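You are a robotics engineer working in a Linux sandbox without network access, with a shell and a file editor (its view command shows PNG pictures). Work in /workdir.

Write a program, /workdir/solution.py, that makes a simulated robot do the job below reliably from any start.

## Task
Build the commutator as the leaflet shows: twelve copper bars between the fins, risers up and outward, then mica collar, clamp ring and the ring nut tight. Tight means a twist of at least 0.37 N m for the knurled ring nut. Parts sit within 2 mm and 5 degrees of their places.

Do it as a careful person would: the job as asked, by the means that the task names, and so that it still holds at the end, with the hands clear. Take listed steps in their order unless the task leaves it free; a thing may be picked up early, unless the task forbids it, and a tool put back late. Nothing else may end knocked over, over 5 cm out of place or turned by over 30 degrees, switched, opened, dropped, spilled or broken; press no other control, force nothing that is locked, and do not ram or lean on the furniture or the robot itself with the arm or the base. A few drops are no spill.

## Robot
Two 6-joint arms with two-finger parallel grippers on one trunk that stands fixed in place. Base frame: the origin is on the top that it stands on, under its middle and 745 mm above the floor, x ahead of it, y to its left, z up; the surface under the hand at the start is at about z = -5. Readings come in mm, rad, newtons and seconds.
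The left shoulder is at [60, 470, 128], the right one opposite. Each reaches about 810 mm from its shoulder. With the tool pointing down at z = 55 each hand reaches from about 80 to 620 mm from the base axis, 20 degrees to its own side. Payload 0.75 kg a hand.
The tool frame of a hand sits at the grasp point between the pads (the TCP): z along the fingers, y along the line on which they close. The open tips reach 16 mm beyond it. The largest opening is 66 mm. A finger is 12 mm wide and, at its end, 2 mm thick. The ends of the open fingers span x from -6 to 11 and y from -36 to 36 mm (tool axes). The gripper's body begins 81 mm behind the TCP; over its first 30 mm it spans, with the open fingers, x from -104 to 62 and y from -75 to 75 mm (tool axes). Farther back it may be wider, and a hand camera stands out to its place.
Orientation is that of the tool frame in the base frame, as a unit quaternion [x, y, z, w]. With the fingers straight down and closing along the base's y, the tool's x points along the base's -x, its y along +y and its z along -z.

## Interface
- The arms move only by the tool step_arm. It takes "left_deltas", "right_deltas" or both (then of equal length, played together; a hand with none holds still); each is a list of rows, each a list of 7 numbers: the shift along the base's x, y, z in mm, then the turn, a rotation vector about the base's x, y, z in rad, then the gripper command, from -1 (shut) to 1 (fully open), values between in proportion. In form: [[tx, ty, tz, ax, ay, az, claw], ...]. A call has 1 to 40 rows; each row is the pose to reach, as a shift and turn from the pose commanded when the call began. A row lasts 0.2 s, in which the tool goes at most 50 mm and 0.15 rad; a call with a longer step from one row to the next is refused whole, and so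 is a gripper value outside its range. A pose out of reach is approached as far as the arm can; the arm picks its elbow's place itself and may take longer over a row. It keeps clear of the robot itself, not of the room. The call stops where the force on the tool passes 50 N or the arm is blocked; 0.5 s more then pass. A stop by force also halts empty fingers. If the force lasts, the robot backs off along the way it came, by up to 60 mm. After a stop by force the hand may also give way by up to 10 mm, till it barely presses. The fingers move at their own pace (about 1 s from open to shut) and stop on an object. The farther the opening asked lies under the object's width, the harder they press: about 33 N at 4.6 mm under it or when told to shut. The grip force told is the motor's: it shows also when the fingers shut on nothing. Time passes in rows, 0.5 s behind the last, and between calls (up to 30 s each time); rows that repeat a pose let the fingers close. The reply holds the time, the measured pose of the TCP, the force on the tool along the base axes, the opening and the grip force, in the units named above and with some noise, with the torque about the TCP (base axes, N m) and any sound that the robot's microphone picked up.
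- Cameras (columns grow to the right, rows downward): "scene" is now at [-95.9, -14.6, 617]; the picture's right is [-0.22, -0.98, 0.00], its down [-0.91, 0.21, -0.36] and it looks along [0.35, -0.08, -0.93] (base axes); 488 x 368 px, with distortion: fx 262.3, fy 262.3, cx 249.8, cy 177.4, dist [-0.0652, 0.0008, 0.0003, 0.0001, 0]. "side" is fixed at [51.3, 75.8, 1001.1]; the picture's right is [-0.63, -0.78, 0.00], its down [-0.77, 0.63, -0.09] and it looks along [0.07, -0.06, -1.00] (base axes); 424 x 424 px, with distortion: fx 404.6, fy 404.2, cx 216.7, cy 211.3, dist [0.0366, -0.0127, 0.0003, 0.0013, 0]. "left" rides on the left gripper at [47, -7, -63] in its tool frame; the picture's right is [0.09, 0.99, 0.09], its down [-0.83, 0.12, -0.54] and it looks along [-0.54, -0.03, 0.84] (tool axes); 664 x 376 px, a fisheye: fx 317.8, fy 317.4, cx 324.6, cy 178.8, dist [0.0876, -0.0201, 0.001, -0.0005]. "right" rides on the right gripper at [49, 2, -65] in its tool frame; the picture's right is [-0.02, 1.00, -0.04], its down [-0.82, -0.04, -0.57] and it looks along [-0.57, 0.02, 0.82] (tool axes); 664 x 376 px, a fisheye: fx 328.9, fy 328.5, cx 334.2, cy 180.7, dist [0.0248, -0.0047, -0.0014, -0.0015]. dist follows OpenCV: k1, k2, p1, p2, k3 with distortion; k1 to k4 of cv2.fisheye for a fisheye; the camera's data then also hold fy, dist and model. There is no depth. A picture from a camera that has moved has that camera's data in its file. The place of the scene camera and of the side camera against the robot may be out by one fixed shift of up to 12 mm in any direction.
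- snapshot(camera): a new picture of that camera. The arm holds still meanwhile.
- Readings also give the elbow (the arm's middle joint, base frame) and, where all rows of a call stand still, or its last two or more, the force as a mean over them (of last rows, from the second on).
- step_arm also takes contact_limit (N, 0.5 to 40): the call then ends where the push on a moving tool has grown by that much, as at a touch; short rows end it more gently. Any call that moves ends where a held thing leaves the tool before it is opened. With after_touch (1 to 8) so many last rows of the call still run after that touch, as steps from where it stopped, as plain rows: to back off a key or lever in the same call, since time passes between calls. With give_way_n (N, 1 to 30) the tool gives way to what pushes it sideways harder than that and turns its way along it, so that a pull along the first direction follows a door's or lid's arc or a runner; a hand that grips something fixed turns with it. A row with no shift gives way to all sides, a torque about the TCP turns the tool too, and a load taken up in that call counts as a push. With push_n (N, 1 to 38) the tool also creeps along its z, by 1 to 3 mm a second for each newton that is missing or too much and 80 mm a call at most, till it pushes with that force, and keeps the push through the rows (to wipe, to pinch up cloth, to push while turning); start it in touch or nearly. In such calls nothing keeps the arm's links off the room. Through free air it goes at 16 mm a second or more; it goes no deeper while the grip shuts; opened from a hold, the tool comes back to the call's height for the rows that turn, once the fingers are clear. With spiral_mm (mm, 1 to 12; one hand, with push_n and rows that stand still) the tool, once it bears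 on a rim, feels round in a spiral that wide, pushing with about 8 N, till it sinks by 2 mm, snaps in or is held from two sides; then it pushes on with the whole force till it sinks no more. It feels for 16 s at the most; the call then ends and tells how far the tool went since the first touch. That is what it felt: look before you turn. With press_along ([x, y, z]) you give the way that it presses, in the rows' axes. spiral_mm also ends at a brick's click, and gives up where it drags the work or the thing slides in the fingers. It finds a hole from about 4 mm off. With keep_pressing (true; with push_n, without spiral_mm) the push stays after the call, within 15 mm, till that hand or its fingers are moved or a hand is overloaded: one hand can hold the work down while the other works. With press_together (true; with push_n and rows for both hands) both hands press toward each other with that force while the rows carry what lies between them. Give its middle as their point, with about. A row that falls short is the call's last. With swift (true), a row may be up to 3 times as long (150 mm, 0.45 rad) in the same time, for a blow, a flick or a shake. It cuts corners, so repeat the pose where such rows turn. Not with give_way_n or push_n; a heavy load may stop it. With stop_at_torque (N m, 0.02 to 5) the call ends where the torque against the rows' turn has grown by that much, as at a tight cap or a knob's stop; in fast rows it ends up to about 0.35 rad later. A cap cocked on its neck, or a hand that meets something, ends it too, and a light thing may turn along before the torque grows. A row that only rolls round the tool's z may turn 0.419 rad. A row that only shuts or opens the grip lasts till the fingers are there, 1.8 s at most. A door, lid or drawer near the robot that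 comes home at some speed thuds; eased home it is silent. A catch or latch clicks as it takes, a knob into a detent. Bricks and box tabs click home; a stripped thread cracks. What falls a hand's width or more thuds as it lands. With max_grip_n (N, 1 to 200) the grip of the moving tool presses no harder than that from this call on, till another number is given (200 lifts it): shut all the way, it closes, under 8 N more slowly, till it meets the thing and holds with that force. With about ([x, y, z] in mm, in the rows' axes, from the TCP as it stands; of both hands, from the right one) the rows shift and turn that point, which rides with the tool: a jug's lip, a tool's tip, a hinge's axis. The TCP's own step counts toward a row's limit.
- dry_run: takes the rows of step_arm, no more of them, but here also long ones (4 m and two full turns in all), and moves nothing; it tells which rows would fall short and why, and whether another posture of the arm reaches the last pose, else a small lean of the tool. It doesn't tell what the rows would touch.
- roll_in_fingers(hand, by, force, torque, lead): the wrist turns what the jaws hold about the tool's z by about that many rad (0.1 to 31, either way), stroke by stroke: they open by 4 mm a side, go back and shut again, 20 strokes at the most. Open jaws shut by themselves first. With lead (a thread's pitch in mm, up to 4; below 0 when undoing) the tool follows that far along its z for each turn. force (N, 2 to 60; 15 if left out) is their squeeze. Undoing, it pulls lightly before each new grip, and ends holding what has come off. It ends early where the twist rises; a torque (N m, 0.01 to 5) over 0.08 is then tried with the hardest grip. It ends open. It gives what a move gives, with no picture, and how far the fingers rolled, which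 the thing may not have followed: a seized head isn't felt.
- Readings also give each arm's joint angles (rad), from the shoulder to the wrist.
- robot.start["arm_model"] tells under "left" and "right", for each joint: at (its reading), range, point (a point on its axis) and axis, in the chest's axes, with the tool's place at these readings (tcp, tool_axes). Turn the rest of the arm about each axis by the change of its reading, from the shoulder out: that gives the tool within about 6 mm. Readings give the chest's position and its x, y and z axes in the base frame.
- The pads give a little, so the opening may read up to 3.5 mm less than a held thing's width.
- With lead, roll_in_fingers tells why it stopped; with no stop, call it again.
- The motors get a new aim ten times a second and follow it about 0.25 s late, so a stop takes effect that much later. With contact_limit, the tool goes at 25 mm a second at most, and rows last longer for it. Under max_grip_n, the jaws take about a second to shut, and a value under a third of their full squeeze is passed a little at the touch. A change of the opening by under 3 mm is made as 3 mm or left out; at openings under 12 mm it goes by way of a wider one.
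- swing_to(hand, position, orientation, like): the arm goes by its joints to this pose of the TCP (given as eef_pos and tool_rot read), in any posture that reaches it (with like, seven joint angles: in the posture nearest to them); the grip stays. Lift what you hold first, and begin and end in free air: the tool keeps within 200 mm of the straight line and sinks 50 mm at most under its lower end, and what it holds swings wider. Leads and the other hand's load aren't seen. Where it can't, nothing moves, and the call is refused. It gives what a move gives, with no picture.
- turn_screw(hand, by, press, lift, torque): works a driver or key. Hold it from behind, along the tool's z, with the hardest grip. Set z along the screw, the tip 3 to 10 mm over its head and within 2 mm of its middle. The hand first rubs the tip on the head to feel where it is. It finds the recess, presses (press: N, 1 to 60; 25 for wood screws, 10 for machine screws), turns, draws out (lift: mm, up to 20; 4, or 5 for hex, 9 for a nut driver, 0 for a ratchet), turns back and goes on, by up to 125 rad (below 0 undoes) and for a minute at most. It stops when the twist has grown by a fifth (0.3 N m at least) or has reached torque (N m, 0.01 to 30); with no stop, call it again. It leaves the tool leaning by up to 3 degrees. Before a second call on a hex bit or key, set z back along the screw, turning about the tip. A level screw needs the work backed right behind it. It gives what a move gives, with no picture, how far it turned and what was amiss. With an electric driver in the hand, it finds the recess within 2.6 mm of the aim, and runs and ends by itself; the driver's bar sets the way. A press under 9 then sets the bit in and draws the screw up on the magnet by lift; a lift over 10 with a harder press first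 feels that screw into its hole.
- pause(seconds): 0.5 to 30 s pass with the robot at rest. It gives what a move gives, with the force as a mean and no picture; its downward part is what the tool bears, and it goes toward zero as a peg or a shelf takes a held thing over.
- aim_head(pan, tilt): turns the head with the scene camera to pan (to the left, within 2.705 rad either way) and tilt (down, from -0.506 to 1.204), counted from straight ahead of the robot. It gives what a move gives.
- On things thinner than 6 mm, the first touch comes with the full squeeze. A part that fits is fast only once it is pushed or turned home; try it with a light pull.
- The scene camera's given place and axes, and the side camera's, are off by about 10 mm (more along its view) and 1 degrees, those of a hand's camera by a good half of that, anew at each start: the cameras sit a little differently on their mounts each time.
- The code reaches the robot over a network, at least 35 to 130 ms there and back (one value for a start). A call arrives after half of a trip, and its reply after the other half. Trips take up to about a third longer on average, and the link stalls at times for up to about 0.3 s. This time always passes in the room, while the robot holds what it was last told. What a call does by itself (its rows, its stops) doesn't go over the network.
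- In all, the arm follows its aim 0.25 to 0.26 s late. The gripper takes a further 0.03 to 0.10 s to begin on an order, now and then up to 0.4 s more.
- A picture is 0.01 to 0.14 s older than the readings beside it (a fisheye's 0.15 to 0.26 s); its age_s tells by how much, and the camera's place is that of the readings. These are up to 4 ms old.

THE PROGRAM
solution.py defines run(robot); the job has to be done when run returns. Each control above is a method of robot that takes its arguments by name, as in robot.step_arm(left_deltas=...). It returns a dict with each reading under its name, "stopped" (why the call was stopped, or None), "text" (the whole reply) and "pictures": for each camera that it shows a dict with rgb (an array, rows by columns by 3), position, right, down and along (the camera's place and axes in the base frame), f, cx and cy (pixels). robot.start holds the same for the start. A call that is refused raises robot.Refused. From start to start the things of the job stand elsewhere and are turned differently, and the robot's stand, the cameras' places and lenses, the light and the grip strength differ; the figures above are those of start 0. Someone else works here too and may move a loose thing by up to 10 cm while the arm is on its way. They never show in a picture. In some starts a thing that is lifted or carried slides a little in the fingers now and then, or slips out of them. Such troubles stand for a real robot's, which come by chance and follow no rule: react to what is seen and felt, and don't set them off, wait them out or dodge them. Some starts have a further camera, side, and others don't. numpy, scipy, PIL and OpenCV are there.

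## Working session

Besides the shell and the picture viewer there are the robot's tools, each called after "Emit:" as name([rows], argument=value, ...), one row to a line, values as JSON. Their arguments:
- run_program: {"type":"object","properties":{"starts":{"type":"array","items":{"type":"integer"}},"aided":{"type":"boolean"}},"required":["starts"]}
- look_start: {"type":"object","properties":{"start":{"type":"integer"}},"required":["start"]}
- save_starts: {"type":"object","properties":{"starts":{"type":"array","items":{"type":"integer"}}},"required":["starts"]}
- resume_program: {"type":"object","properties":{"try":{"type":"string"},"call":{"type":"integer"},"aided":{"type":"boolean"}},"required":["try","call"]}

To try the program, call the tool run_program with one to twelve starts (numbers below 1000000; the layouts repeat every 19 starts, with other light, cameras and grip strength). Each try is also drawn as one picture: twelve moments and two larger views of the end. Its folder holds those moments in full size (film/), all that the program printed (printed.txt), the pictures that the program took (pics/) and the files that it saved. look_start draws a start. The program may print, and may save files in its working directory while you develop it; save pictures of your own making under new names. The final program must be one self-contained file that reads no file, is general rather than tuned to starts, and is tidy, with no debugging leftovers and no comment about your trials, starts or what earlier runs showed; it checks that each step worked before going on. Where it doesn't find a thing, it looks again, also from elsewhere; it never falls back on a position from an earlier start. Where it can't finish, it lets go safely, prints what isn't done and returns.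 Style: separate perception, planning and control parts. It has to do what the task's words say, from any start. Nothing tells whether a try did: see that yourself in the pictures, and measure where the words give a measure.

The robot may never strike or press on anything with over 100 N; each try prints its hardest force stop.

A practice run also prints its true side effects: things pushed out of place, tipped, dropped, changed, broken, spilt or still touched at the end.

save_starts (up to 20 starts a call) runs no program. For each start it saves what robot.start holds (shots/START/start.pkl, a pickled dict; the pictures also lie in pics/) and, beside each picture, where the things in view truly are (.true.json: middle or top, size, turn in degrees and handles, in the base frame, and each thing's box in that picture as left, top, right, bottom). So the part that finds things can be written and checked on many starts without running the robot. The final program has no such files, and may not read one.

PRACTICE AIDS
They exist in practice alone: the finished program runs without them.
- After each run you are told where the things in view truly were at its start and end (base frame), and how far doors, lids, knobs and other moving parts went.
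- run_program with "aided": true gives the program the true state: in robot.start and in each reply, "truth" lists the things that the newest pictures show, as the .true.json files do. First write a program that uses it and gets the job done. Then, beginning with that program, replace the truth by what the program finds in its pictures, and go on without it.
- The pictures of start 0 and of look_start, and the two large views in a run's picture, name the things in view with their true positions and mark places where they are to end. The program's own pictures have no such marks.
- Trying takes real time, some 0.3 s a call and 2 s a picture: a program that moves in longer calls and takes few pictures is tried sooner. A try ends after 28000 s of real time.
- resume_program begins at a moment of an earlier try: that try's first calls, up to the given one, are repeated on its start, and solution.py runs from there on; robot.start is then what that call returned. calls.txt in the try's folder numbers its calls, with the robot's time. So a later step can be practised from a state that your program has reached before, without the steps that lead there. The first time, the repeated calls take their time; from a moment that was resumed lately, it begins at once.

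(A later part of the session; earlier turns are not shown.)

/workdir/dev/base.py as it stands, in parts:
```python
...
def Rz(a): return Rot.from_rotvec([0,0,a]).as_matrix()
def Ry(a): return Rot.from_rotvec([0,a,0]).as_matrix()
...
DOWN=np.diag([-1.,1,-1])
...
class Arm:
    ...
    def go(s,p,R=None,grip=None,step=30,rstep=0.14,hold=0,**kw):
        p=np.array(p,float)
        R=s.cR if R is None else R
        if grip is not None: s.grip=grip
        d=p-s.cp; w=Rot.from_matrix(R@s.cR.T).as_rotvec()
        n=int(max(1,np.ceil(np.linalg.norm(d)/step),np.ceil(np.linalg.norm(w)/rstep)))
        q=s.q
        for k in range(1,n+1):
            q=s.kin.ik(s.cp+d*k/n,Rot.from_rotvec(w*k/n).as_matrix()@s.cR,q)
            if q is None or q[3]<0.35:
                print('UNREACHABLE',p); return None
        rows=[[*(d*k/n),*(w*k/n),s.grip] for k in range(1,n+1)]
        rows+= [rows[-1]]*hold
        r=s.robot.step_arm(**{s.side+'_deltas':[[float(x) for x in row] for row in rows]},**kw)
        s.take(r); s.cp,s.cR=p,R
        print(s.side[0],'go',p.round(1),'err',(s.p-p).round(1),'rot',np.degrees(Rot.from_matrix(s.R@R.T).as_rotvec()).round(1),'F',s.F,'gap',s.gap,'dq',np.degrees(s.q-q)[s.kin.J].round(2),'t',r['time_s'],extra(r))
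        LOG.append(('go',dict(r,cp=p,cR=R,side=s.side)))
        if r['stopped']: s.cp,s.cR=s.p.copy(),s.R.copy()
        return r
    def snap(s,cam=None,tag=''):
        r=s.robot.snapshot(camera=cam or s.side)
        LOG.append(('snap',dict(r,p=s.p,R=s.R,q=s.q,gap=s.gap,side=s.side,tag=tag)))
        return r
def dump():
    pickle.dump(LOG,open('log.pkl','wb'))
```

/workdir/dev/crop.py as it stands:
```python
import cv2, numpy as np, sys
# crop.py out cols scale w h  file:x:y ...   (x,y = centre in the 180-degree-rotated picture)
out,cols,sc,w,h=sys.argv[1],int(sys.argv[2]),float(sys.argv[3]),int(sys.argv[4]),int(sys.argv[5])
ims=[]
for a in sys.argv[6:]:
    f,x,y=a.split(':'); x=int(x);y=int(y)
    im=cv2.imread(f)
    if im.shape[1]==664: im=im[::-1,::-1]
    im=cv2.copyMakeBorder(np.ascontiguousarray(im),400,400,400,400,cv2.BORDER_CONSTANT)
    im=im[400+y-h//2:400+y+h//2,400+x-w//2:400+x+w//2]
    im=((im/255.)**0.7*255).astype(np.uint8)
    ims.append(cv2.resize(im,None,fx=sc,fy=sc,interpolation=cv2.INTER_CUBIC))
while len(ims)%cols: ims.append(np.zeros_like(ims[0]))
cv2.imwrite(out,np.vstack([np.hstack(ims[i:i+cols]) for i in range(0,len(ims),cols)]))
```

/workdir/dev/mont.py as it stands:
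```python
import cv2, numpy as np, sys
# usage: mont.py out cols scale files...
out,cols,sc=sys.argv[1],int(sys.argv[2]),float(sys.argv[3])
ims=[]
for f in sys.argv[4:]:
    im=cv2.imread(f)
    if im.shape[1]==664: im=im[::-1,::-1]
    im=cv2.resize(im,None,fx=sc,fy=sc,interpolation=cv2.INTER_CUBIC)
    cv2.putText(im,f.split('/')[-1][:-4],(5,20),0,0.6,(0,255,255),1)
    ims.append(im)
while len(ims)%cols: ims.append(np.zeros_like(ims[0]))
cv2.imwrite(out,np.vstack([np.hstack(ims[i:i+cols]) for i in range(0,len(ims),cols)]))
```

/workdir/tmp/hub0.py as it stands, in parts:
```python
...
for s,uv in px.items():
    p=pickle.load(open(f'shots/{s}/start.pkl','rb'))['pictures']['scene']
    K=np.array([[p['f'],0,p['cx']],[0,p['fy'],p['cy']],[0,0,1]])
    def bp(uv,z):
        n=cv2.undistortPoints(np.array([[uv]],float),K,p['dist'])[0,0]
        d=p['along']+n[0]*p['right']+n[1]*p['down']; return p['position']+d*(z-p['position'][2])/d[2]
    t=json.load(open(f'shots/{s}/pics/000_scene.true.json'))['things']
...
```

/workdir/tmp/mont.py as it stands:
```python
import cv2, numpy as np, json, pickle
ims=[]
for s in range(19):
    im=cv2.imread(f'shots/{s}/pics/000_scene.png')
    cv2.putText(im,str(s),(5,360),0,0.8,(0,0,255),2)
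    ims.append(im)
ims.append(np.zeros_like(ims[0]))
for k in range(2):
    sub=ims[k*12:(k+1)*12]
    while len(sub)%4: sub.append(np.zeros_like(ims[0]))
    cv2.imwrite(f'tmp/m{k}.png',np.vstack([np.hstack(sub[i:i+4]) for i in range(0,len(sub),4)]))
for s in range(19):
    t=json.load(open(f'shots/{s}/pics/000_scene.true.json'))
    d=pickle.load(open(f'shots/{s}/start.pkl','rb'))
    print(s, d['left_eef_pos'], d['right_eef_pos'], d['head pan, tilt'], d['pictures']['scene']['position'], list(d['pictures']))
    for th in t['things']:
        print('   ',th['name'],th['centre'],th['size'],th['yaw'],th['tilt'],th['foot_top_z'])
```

```bash
cd /workdir; cat > dev/e2.py <<'E'
def run(robot):
    L,R=Arm(robot,'left'),Arm(robot,'right')
    H=np.array([262.,-43,0])
    def view(A,c,yaw,back,z,tilt=0,tag='',zs=None):
        a=np.radians(yaw); u=np.array([np.cos(a),np.sin(a),0])
        p=np.array([c[0],c[1],0.])-back*u+[0,0,z]; Q=Rz(a)@Ry(tilt)@DOWN
        if zs is not None:
            A.go([A.cp[0],A.cp[1],max(zs,A.cp[2])])
            if A.go([p[0],p[1],max(zs,z)],Q) is None: return
        if A.go(p,Q,hold=2) is not None: A.snap(tag=tag)
    L.go([250,330,220],DOWN)
    # fingers
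    for g in (1,0.3,-0.3,-0.65,-1):
        L.go([250,330,220],DOWN,grip=g,hold=5); L.snap(tag='finger')
    L.go([250,330,220],DOWN,grip=1,hold=5)
    for g in (1,0.3,-0.3,-0.65,-1):
        R.go([330,-400,120],DOWN,grip=g,hold=5); R.snap(tag='finger')
    R.go([330,-400,140],DOWN,grip=1,hold=5)
    for yaw in (0,-45,-90):
        view(R,H,yaw,80,80,0,'hub',130)
    view(R,H,-90,30,135,0,'hub',135)
    view(R,H,0,0,135,0.5,'hub',135)
    for yaw in (40,85,130,175):
        view(R,H,yaw,80,80,0,'hub',130)
    view(R,H,175,25,135,0,'hub',135)
    view(R,H,75,25,135,0.3,'hub',135)
    view(R,H,75,100,45,-0.5,'hub',135)
    view(R,H,75,105,30,-0.8,'hub')
    B=(201,-204)
    for yaw,back,z,t in ((56,10,72,0),(100,10,72,0),(146,10,72,0),(146,0,72,0.4),(20,10,72,0),(-34,10,72,0),(-70,10,72,0),(-34,-10,72,0.4)):
        view(R,B,yaw,back,z,t,'bar',110)
    view(R,(209,-317),56,40,50,-0.5,'bar',110)
    view(R,(209,-317),80,45,35,-0.7,'bar',110)
    for yaw,back,z,t in ((30,0,40,0),(30,0,40,0.4),(30,35,25,-0.5)):
        view(R,(344,-287),yaw,back,z,t,'nut',110)
    for yaw,back,z,t in ((50,0,50,0),(50,0,50,0.4),(50,45,30,-0.5)):
        view(R,(378,-147),yaw,back,z,t,'ring',110)
    R.go([300,-200,150],DOWN)
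    R.go([280,-350,220],DOWN)
    for yaw,back,z,t in ((-40,0,50,0),(-40,0,50,0.4),(-40,45,30,-0.5),(-60,50,20,-0.8)):
        view(L,(351,177),yaw,back,z,t,'collar',110)
    for yaw in (-20,-70,-120):
        view(L,H,yaw,80,85,0,'hub',130)
    view(L,H,-70,30,135,0.3,'hub',135)
    for yaw,back,z,t in ((0,10,72,0),(-50,10,72,0),(-120,10,72,0),(-178,0,72,0)):
        view(L,(234,133),yaw,back,z,t,'bar',110)
    L.go([250,300,200],Rz(-1)@DOWN)
    dump()
E
cat dev/base.py dev/e2.py > solution.py; sed -i 's/^        print(s.side\[0\]/        if extra(r) or r["stopped"] or os.environ.get("V"): print(s.side[0]/' solution.py
```

```text
(no output)
```

Emit:
run_program(starts=[6])

```text
start 6: the program ran to its end; ended at 210 s after 185 calls; force stops 0; side effects: none; picture: runs/005_start6/film.png
truly, at the start (base frame, mm): copper bar middle [164.0, 176.0, 23.0], turned 2.0 degrees; copper bar middle [165.0, 130.0, 23.0], turned 12.0 degrees; copper bar middle [166.0, 86.0, 23.0], turned 2.0 degrees; copper bar middle [233.0, 177.0, 23.0], turned -8.0 degrees; copper bar middle [234.0, 133.0, 23.0], turned 2.0 degrees; copper bar middle [236.0, 88.0, 23.0], turned 2.0 degrees; copper bar middle [201.0, -204.0, 23.0], turned -22.0 degrees; copper bar middle [176.0, -241.0, 23.0], turned -34.0 degrees; copper bar middle [151.0, -278.0, 23.0], turned -34.0 degrees; copper bar middle [258.0, -243.0, 23.0], turned -34.0 degrees; copper bar middle [233.0, -280.0, 23.0], turned -34.0 degrees; copper bar middle [209.0, -317.0, 23.0], turned -34.0 degrees; mica collar middle [351.0, 177.0, 2.0], turned -103.0 degrees; steel clamp ring middle [378.0, -147.0, 4.0], turned -79.0 degrees; knurled ring nut middle [344.0, -287.0, -1.0], turned -64.0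 degrees; leaflet middle [562.0, -106.0, 127.0], turned -100.0 degrees
truly, at the end (base frame, mm): copper bar middle [164.0, 176.0, 23.0], turned 2.0 degrees; copper bar middle [165.0, 130.0, 23.0], turned 12.0 degrees; copper bar middle [166.0, 86.0, 23.0], turned 2.0 degrees; copper bar middle [233.0, 177.0, 23.0], turned -8.0 degrees; copper bar middle [234.0, 133.0, 23.0], turned 2.0 degrees; copper bar middle [236.0, 88.0, 23.0], turned 2.0 degrees; copper bar middle [201.0, -204.0, 23.0], turned -22.0 degrees; copper bar middle [176.0, -241.0, 23.0], turned -34.0 degrees; copper bar middle [151.0, -278.0, 23.0], turned -34.0 degrees; copper bar middle [258.0, -243.0, 23.0], turned -34.0 degrees; copper bar middle [233.0, -280.0, 23.0], turned -34.0 degrees; copper bar middle [209.0, -317.0, 23.0], turned -34.0 degrees; mica collar middle [351.0, 177.0, 2.0], turned -103.0 degrees; steel clamp ring middle [378.0, -147.0, 4.0], turned -79.0 degrees; knurled ring nut middle [344.0, -287.0, -1.0], turned -64.0 degrees; pocket block middle [194.0, 132.0, 1.0], turned -88.0 degrees
 [351. 177.  50.] err [-3.4  1.6  3.5] rot [-0.9  0.2  0.5] F [ 0.5 -0.9  3.7] gap 65.9 dq [-0.19 -1.26  1.42  0.82 -0.63 -0.1 ] t 163.0 ['left_mean force: [0.21, -0.99, 2.62]', 'right_mean force: [4.0, 3.82, 2.17]']
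l go [316.5 205.9  30. ] err [-1.3  3.   5.2] rot [-0.8  0.3 -0.6] F [1.5 0.3 2.8] gap 65.9 dq [-0.93 -1.44  0.56  6.03  0.24 -6.86] t 167.5 ['left_mean force: [1.01, 0.36, 3.29]', 'right_mean force: [3.85, 3.5, 2.3]']
l go [326.  220.3  20. ] err [-2.9  1.1  7.5] rot [-0.6  0.8 -0.9] F [ 0.3 -1.5  3.8] gap 65.9 dq [-0.84 -1.73 -0.01 -7.05  0.41  6.51] t 171.7 ['left_mean force: [0.35, -1.13, 3.27]', 'right_mean force: [4.16, 3.68, 2.09]']
l go [186.8 -15.6  85. ] err [-1.1  3.6  3.9] rot [-0.7  0.  -0. ] F [ 1.5 -0.4  3.8] gap 65.9 dq [-0.06 -1.48  1.7   0.25 -0.95 -0.18] t 177.0 ['left_mean force: [0.22, -0.38, 2.98]', 'right_mean force: [4.14, 3.55, 2.27]']
l go [234.6  32.2  85. ] err [-3.6  2.6  5. ] rot [-0.4  1.  -0. ] F [ 0.6 -1.9  2.9] gap 65.9 dq [-0.12 -0.93  0.65  1.09  0.49 -0.38] t 181.3 ['left_mean force: [-0.39, -0.79, 2.9]', 'right_mean force: [3.81, 3.48, 2.41]']
l go [302.   26.3  85. ] err [-2.9 -0.1  4.4] rot [0.7 1.3 0.3] F [-0.5 -0.9  3.6] gap 65.9 dq [-0.08  0.45 -1.7   0.96  2.46  0.03] t 185.7 ['left_mean force: [-0.02, -1.02, 2.9]', 'right_mean force: [3.68, 3.67, 2.32]']
UNREACHABLE [251.7393957  -14.80922138 135.        ]
l go [302.   26.3 135. ] err [ -4.8   3.5 -14.2] rot [2.6 2.4 0.2] F [ 0.1 -1.8 -4.5] gap 65.9 dq [-0.08  1.87 -0.31  0.96  1.95  0.03] t 187.4 ['left_mean force: [-0.18, -1.32, -4.44]', 'right_mean force: [3.81, 3.37, 2.37]']
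l go [224. 133.  72.] err [0.9 3.1 6.2] rot [-0.5 -0.3  0.1] F [ 0.9 -0.1  3.4] gap 65.9 dq [-0.2  -1.32  0.57 -0.16  0.13 -0.08] t 192.4 ['left_mean force: [1.08, -0.19, 2.68]', 'right_mean force: [4.25, 3.34, 2.41]']
l go [227.6 140.7  72. ] err [-1.9  1.4  6.3] rot [-0.6  0.5 -0.1] F [-1.  -0.6  3.1] gap 65.9 dq [-0.22 -1.03  0.15  0.79  0.69 -0.6 ] t 196.8 ['left_mean force: [-0.56, -1.23, 2.97]', 'right_mean force: [4.07, 3.72, 2.17]']
l go [239.  141.7  72. ] err [-3.8  1.2  5.5] rot [ 0.4  1.3 -0.1] F [-0.9  0.1  3.4] gap 65.9 dq [-0.09 -0.39 -0.7   1.02  2.07 -0.57] t 201.5 ['left_mean force: [-0.23, -1.01, 2.88]', 'right_mean force: [3.87, 3.53, 2.62]']
l go [234. 133.  72.] err [1.1 3.1 4.8] rot [1.6 0.9 0.7] F [ 0.8 -0.3  3.6] gap 65.9 dq [-0.47  0.34 -1.35  0.17  2.95  0.21] t 206.0 ['left_mean force: [0.21, -0.47, 3.07]', 'right_mean force: [3.82, 3.88, 2.14]']
```

```bash
cd /workdir; D=$(ls -d runs/*_start6); python3 dev/mont.py tmp/a.png 6 0.5 $(ls $D/pics/*.png | sed -n 5,70p)
```

```text
(no output)
```

View /workdir/tmp/a.png

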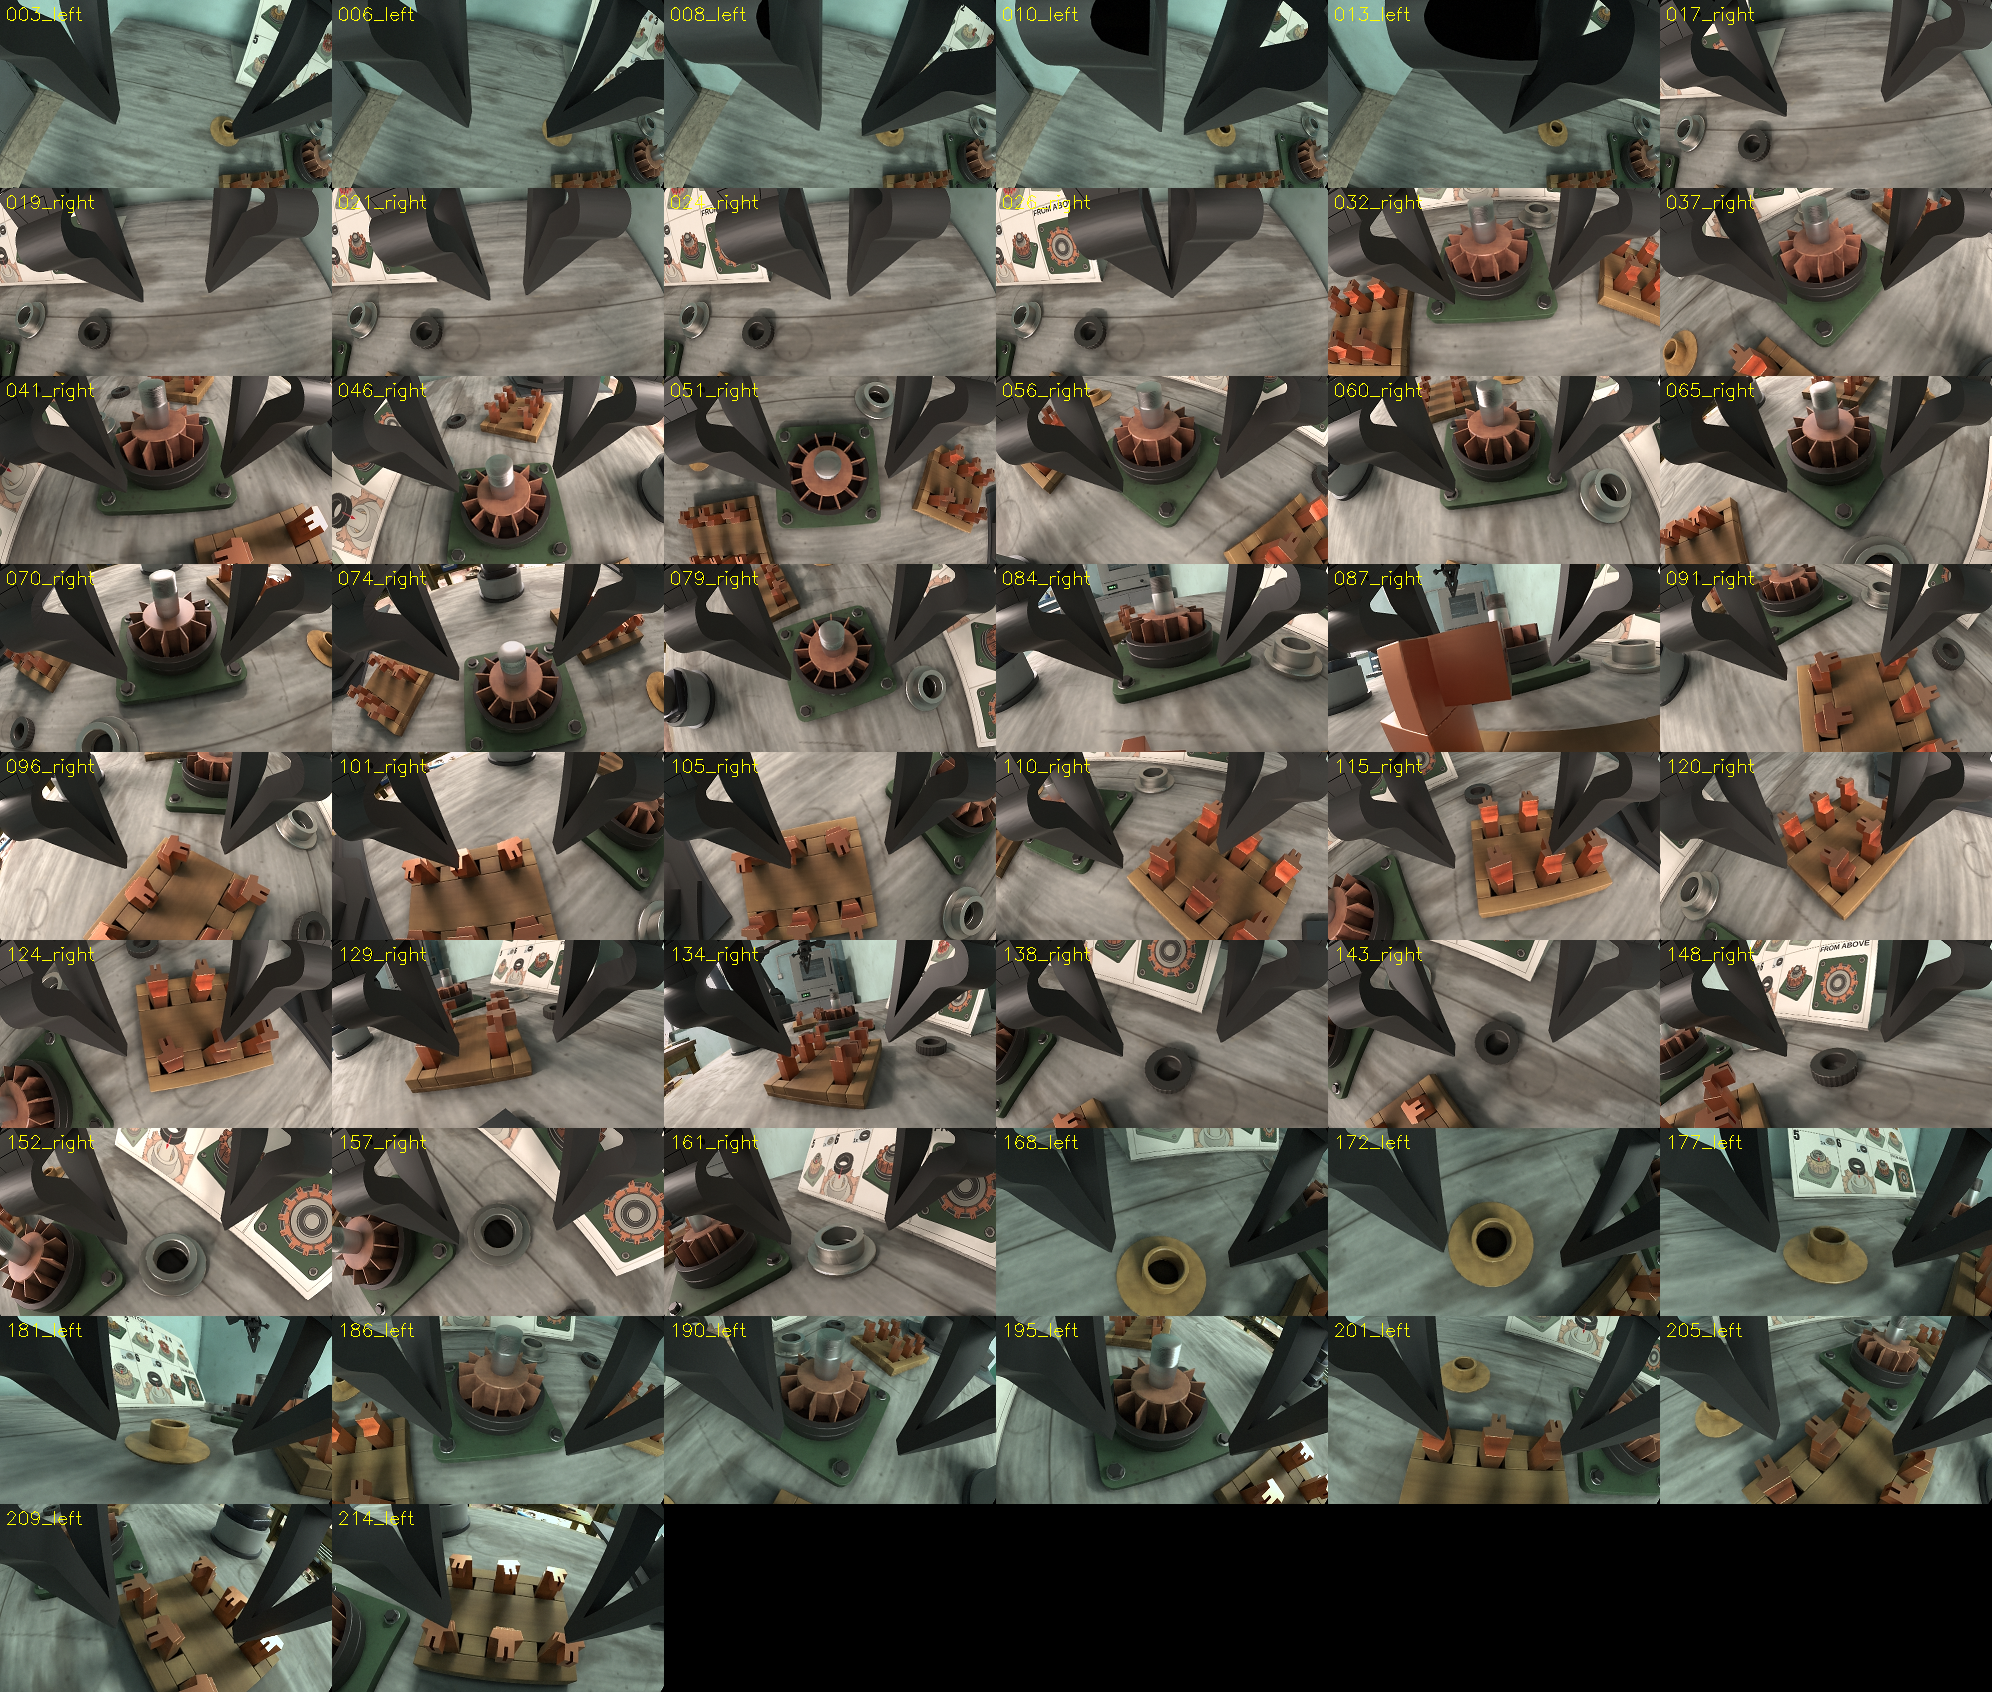

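```bash
cd /workdir; mkdir -p src; cat > src/a_geometry.py <<'E'
"""Builds the commutator: twelve bars, the mica collar, the clamp ring and the ring nut.

Lengths are in mm, angles in rad, and a pose is a 4 x 4 matrix.
"""
import itertools

import cv2
import numpy as np
from scipy.spatial import ConvexHull
from scipy.spatial.transform import Rotation

# ======================================================================================
# Geometry
# ======================================================================================

DEG = np.pi / 180
X, Y, Z = np.eye(3)
DOWN = np.diag([-1.0, 1.0, -1.0, 1.0])


def pose(rotation=None, position=(0, 0, 0)):
    result = np.eye(4)
    if rotation is not None:
        result[:3, :3] = rotation
    result[:3, 3] = position
    return result


def shift(x=0.0, y=0.0, z=0.0):
    return pose(position=(x, y, z))


def rotation(vector):
    return cv2.Rodrigues(np.asarray(vector, float))[0]


def turn(axis, angle):
    return pose(rotation(axis * angle))


def rotation_vector(matrix):
    return Rotation.from_matrix(matrix[:3, :3]).as_rotvec()


def inverse(frame):
    return pose(frame[:3, :3].T, -frame[:3, :3].T @ frame[:3, 3])


def apply(frame, points):
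    return np.asarray(points, float) @ frame[:3, :3].T + frame[:3, 3]


def moved(frame, twist):
    """The frame shifted by twist[:3] and turned about its own origin by twist[3:]."""
    return pose(rotation(twist[3:6]) @ frame[:3, :3], frame[:3, 3] + twist[:3])


def difference(goal, frame):
    """The twist that moves frame to goal."""
    return np.r_[goal[:3, 3] - frame[:3, 3], rotation_vector(goal[:3, :3] @ frame[:3, :3].T)]


def heading(frame):
    return np.arctan2(frame[1, 0], frame[0, 0])


def lean(frame):
    return np.arccos(np.clip(frame[2, 2], -1, 1))


def upright(frame):
    return shift(*frame[:3, 3]) @ turn(Z, heading(frame))


def wrapped(angle, period=2 * np.pi):
    return (angle + period / 2) % period - period / 2


def length(vectors):
    return np.linalg.norm(vectors, axis=-1)


def unit(vectors):
    return vectors / np.maximum(length(vectors)[..., None], 1e-12)


E
cat > src/b_shapes.py <<'E'
# ======================================================================================
# Perception: shapes
# ======================================================================================


class Shape:
    """The edges that a thing shows, and the solids with which it hides what is behind it."""

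    def __init__(self, spacing=1.5):
        self.spacing = spacing
        self.points = np.zeros((0, 3))
        self.tangents = np.zeros((0, 3))
        self.weights = np.zeros(0)
        self.walls = []
        self.hulls = []
        self.tubes = []

    def add(self, points, tangents, weight):
        self.points = np.vstack([self.points, points])
        self.tangents = np.vstack([self.tangents, np.broadcast_to(tangents, points.shape)])
        self.weights = np.r_[self.weights, np.full(len(points), weight)]

    def count(self, extent):
        return max(2, int(round(extent / self.spacing)))

    def line(self, *corners, weight=1.0):
        for a, b in zip(np.array(corners[:-1], float), np.array(corners[1:], float)):
            n = self.count(length(b - a))
            self.add(a + np.outer((np.arange(n) + 0.75) / (n + 0.5), b - a), unit(b - a), weight)

    def circle(self, radius, z, weight=1.0, centre=(0, 0), start=0.0, span=2 * np.pi):
        n = self.count(radius * span)
        angles = start + span * (np.arange(n) + 0.5) / n
        c, s = np.cos(angles), np.sin(angles)
        points = np.c_[centre[0] + radius * c, centre[1] + radius * s, np.full(n, z)]
        self.add(points, np.c_[-s, c, 0 * c], weight)

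    def wall(self, radius, z0, z1):
        n = self.count(z1 - z0)
        self.walls.append((radius, z0 + (z1 - z0) * (np.arange(n) + 0.5) / n))

    def hull(self, corners):
        self.hulls.append(np.unique(ConvexHull(corners).equations.round(5), axis=0))

    def tube(self, inner, outer, z0, z1):
        self.tubes.append((inner, outer, z0, z1))

    def outline(self, eye):
        """Points, tangents and weights of all edges, with the round walls' limbs as seen from eye."""
        points, tangents, weights = [self.points], [self.tangents], [self.weights]
        distance, bearing = np.hypot(*eye[:2]), np.arctan2(eye[1], eye[0])
        for (radius, heights), side in itertools.product(self.walls, (-1, 1)):
            angle = bearing + side * np.arccos(min(radius / distance, 1))
            points.append(np.outer(heights, Z) + [radius * np.cos(angle), radius * np.sin(angle), 0])
            tangents.append(np.tile(Z, (len(heights), 1)))
            weights.append(np.full(len(heights), float(distance > 1.2 * radius)))
        return np.vstack(points), np.vstack(tangents), np.concatenate(weights)

    def hides(self, eye, points, margin=-0.2):
        """Which points lie behind the solids, grown by margin, as seen from eye."""
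        hidden = np.zeros(len(points), bool)
        way = eye - points + 1e-9
        for planes in self.hulls:
            height = points @ planes[:, :3].T + planes[:, 3] - margin
            rate = way @ planes[:, :3].T
            crossing = -height / rate
            enter = np.where(rate < 0, crossing, 0).max(1, initial=0)
            leave = np.where(rate > 0, crossing, 1).min(1, initial=1)
            hidden |= enter < leave
        a = (way[:, :2] ** 2).sum(1)
        b = (way[:, :2] * points[:, :2]).sum(1) / a
        c = (points[:, :2] ** 2).sum(1) / a

        def chord(radius):
            half = np.sqrt(np.maximum(b * b - c + radius ** 2 / a, 0))
            return -b - half, -b + half

        for inner, outer, z0, z1 in self.tubes:
            ends = (np.array([[z0 - margin], [z1 + margin]]) - points[:, 2]) / way[:, 2]
            enter, leave = chord(outer + margin)
            enter = np.maximum(np.maximum(enter, ends.min(0)), 0)
            leave = np.minimum(np.minimum(leave, ends.max(0)), 1)
            blocked = enter < leave
            if inner > 0:
                first, last = chord(inner - margin)
                blocked &= (enter < first) | (leave > last)
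            hidden |= blocked
        return hidden


E
cat > src/d_fit.py <<'E'
# ======================================================================================
# Perception: pictures, and fitting shapes to them
# ======================================================================================


class View:
    """One picture with its lens. Poses of things are given in the camera's frame."""

    BINS = 8

    def __init__(self, picture):
        self.focal = np.array([picture["f"], picture.get("fy", picture["f"])])
        self.centre = np.array([picture["cx"], picture["cy"]])
        self.dist = np.asarray(picture.get("dist", np.zeros(5)), float)
        self.fisheye = picture.get("model") == "fisheye"
        axes = Rotation.from_matrix(np.c_[picture["right"], picture["down"], picture["along"]])
        self.given = pose(axes.as_matrix(), picture["position"])
        self.pose = self.given
        self.rgb = cv2.GaussianBlur(np.asarray(picture["rgb"], np.float32), (0, 0), 0.7)
        self.size = np.array(self.rgb.shape[1::-1])
        self.tones = np.log(self.rgb + 0.5 * np.median(self.rgb) + 10).astype(np.float32)
        self._edge_maps = None

    def project(self, points):
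        radial = np.maximum(np.hypot(points[:, 0], points[:, 1]), 1e-9)
        angle = np.arctan2(radial, points[:, 2])
        k = self.dist
        if self.fisheye:
            a2 = np.minimum(angle, 1.3) ** 2
            stretch = angle * (1 + a2 * (k[0] + a2 * (k[1] + a2 * (k[2] + a2 * k[3]))))
        else:
            r2 = np.tan(np.minimum(angle, 1.0)) ** 2
            stretch = np.tan(np.minimum(angle, 1.4)) * (1 + r2 * (k[0] + r2 * (k[1] + r2 * k[4])))
        return points[:, :2] * (stretch / radial)[:, None] * self.focal + self.centre

    def rays(self, pixels):
        flat = ((np.asarray(pixels, float) - self.centre) / self.focal).reshape(-1, 1, 2)
        undistort = cv2.fisheye.undistortPoints if self.fisheye else cv2.undistortPoints
        flat = undistort(flat, np.eye(3), self.dist).reshape(-1, 2)
        return unit(np.c_[flat, np.ones(len(flat))])

    def inside(self, pixels, border=3):
        return np.all((pixels > border) & (pixels < self.size - 1 - border), axis=-1)

    @staticmethod
    def sample(image, pixels):
        pixels = np.asarray(pixels, np.float32)
        return cv2.remap(image, pixels[..., 0], pixels[..., 1], cv2.INTER_LINEAR,
                         borderMode=cv2.BORDER_REPLICATE)

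    def unhidden(self, points, blockers):
        """Which points are in the picture and behind none of the (shape, pose, margin) blockers."""
        seen = self.inside(self.project(points)) & (points[:, 2] > 5)
        for shape, frame, margin in blockers:
            back = inverse(frame)
            seen[seen] = ~shape.hides(back[:3, 3], apply(back, points[seen]), margin)
        return seen

    def edges(self, shape, frame, blockers=()):
        """Indices, points, pixels, normals and weights of the edges in sight."""
        eye = inverse(frame)[:3, 3]
        own, tangents, weights = shape.outline(eye)
        index = np.flatnonzero((weights > 0) & ~shape.hides(eye, own))
        index = index[self.unhidden(apply(frame, own[index]), blockers)]
        points = apply(frame, own[index])
        pixels = self.project(points)
        along = (self.project(points + 0.1 * tangents[index] @ frame[:3, :3].T) - pixels) / 0.1
        crowding = np.minimum(length(along) * shape.spacing / 3, 1)
        return index, points, pixels, unit(along)[:, ::-1] * [1, -1], weights[index] * crowding

    def steps(self, pixels, normals, reach):
        """Offsets and strengths of the colour steps along each normal."""
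        offsets = np.arange(-reach - 1.0, reach + 1.1, 0.5)
        line = pixels[:, None] + normals[:, None] * offsets[None, :, None]
        across = (normals[:, ::-1] * [1.2, -1.2])[:, None]
        profile = sum(self.sample(self.tones, line + k * across) for k in (-1, 0, 1)) / 3
        slope = length(profile[:, 2:] - profile[:, :-2])
        before, here, after = slope[:, :-2], slope[:, 1:-1], slope[:, 2:]
        peak = (here > before) & (here >= after)
        fine = 0.25 * (after - before) / np.maximum(2 * here - before - after, 1e-9)
        strength = np.where(peak, here ** 2 / (here ** 2 + 0.04 ** 2), 0)
        return offsets[2:-2] + np.where(peak, fine, 0), strength

    def sensitivity(self, points, normals):
        """Pixels along each normal for a mm of each point's travel along the camera's axes."""
        pixels = self.project(points)
        return np.stack([((self.project(points + 0.01 * axis) - pixels) * normals).sum(1) / 0.01
                         for axis in (X, Y, Z)], 1)

    def edge_maps(self):
        """For each direction, how clearly an edge with that normal runs through each pixel."""
        if self._edge_maps is None:
            smooth = cv2.GaussianBlur(self.tones, (0, 0), 0.7)
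            gx, gy = (cv2.Sobel(smooth, -1, *order) / 8 for order in ((1, 0), (0, 1)))
            xx, yy, xy = (gx * gx).sum(2), (gy * gy).sum(2), (gx * gy).sum(2)
            self._edge_maps = []
            for angle in np.arange(self.BINS) * 2 * np.pi / self.BINS:
                aligned = np.maximum((xx - yy) * np.cos(angle) + 2 * xy * np.sin(angle), 0)
                clear = (aligned / (xx + yy + 0.03 ** 2)).astype(np.float32) ** 2
                self._edge_maps.append(cv2.GaussianBlur(clear, (0, 0), 1.2)
                                       - 0.7 * cv2.GaussianBlur(clear, (0, 0), 5))
        return self._edge_maps


E
cat > dev/lib.py <<'E'
import glob,pickle,numpy as np,cv2,json,time
np.set_printoptions(suppress=True,linewidth=200,precision=3)
for f in sorted(glob.glob('/workdir/src/*.py')): exec(compile(open(f).read(),f,'exec'))
def snaps(run):
    out=[]
    for k,r in pickle.load(open(glob.glob(f'/workdir/runs/{run}*/log.pkl')[0],'rb')):
        if k=='snap':
            v=View(list(r['pictures'].values())[0]); v.r=r; v.tag=r['tag']; v.side=r['side']; v.raw=list(r['pictures'].values())[0]['rgb']; out.append(v)
    return out
def draw(v,items,sc=2,crop=None,blockers=(),text=None,gamma=0.7):
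    im=((np.asarray(getattr(v,'raw',v.rgb))[...,::-1]/255.)**gamma*255).astype(np.uint8)
    im=cv2.resize(im,None,fx=sc,fy=sc,interpolation=cv2.INTER_CUBIC)
    allp=[]
    for n,(sh,fr) in enumerate(items):
        px=v.edges(sh,fr,blockers)[2]; allp.append(px)
        for p in px: cv2.circle(im,tuple(np.round(((p+0.5)*sc-0.5)*16).astype(int)),12 if sc>1.5 else 6,[(0,255,0),(255,255,0),(0,255,255),(255,0,255)][n%4],-1,cv2.LINE_AA,4)
    if crop:
        c=(allp[0].min(0)+allp[0].max(0))/2*sc if len(allp) and len(allp[0]) else v.centre*sc
        im=cv2.getRectSubPix(im,crop,tuple(float(round(x))+.5 for x in c))
    if v.fisheye: im=np.ascontiguousarray(im[::-1,::-1])
    if text: cv2.putText(im,text,(4,16),0,0.5,(0,255,255),1)
    return im
def sheet(ims,cols,out='/workdir/tmp/a.png'):
    ims=list(ims)
    while len(ims)%cols: ims.append(np.zeros_like(ims[0]))
    cv2.imwrite(out,np.vstack([np.hstack(ims[i:i+cols]) for i in range(0,len(ims),cols)]))
E
P=$(ls -d runs/005*)/pics; python3 dev/crop.py tmp/a.png 3 2 330 300 $P/084_right.png:345:140 $P/190_left.png:340:160 $P/161_right.png:350:230 $P/181_left.png:335:230 $P/010_left.png:350:170 $P/021_right.png:350:130
```

```text
(no output)
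```

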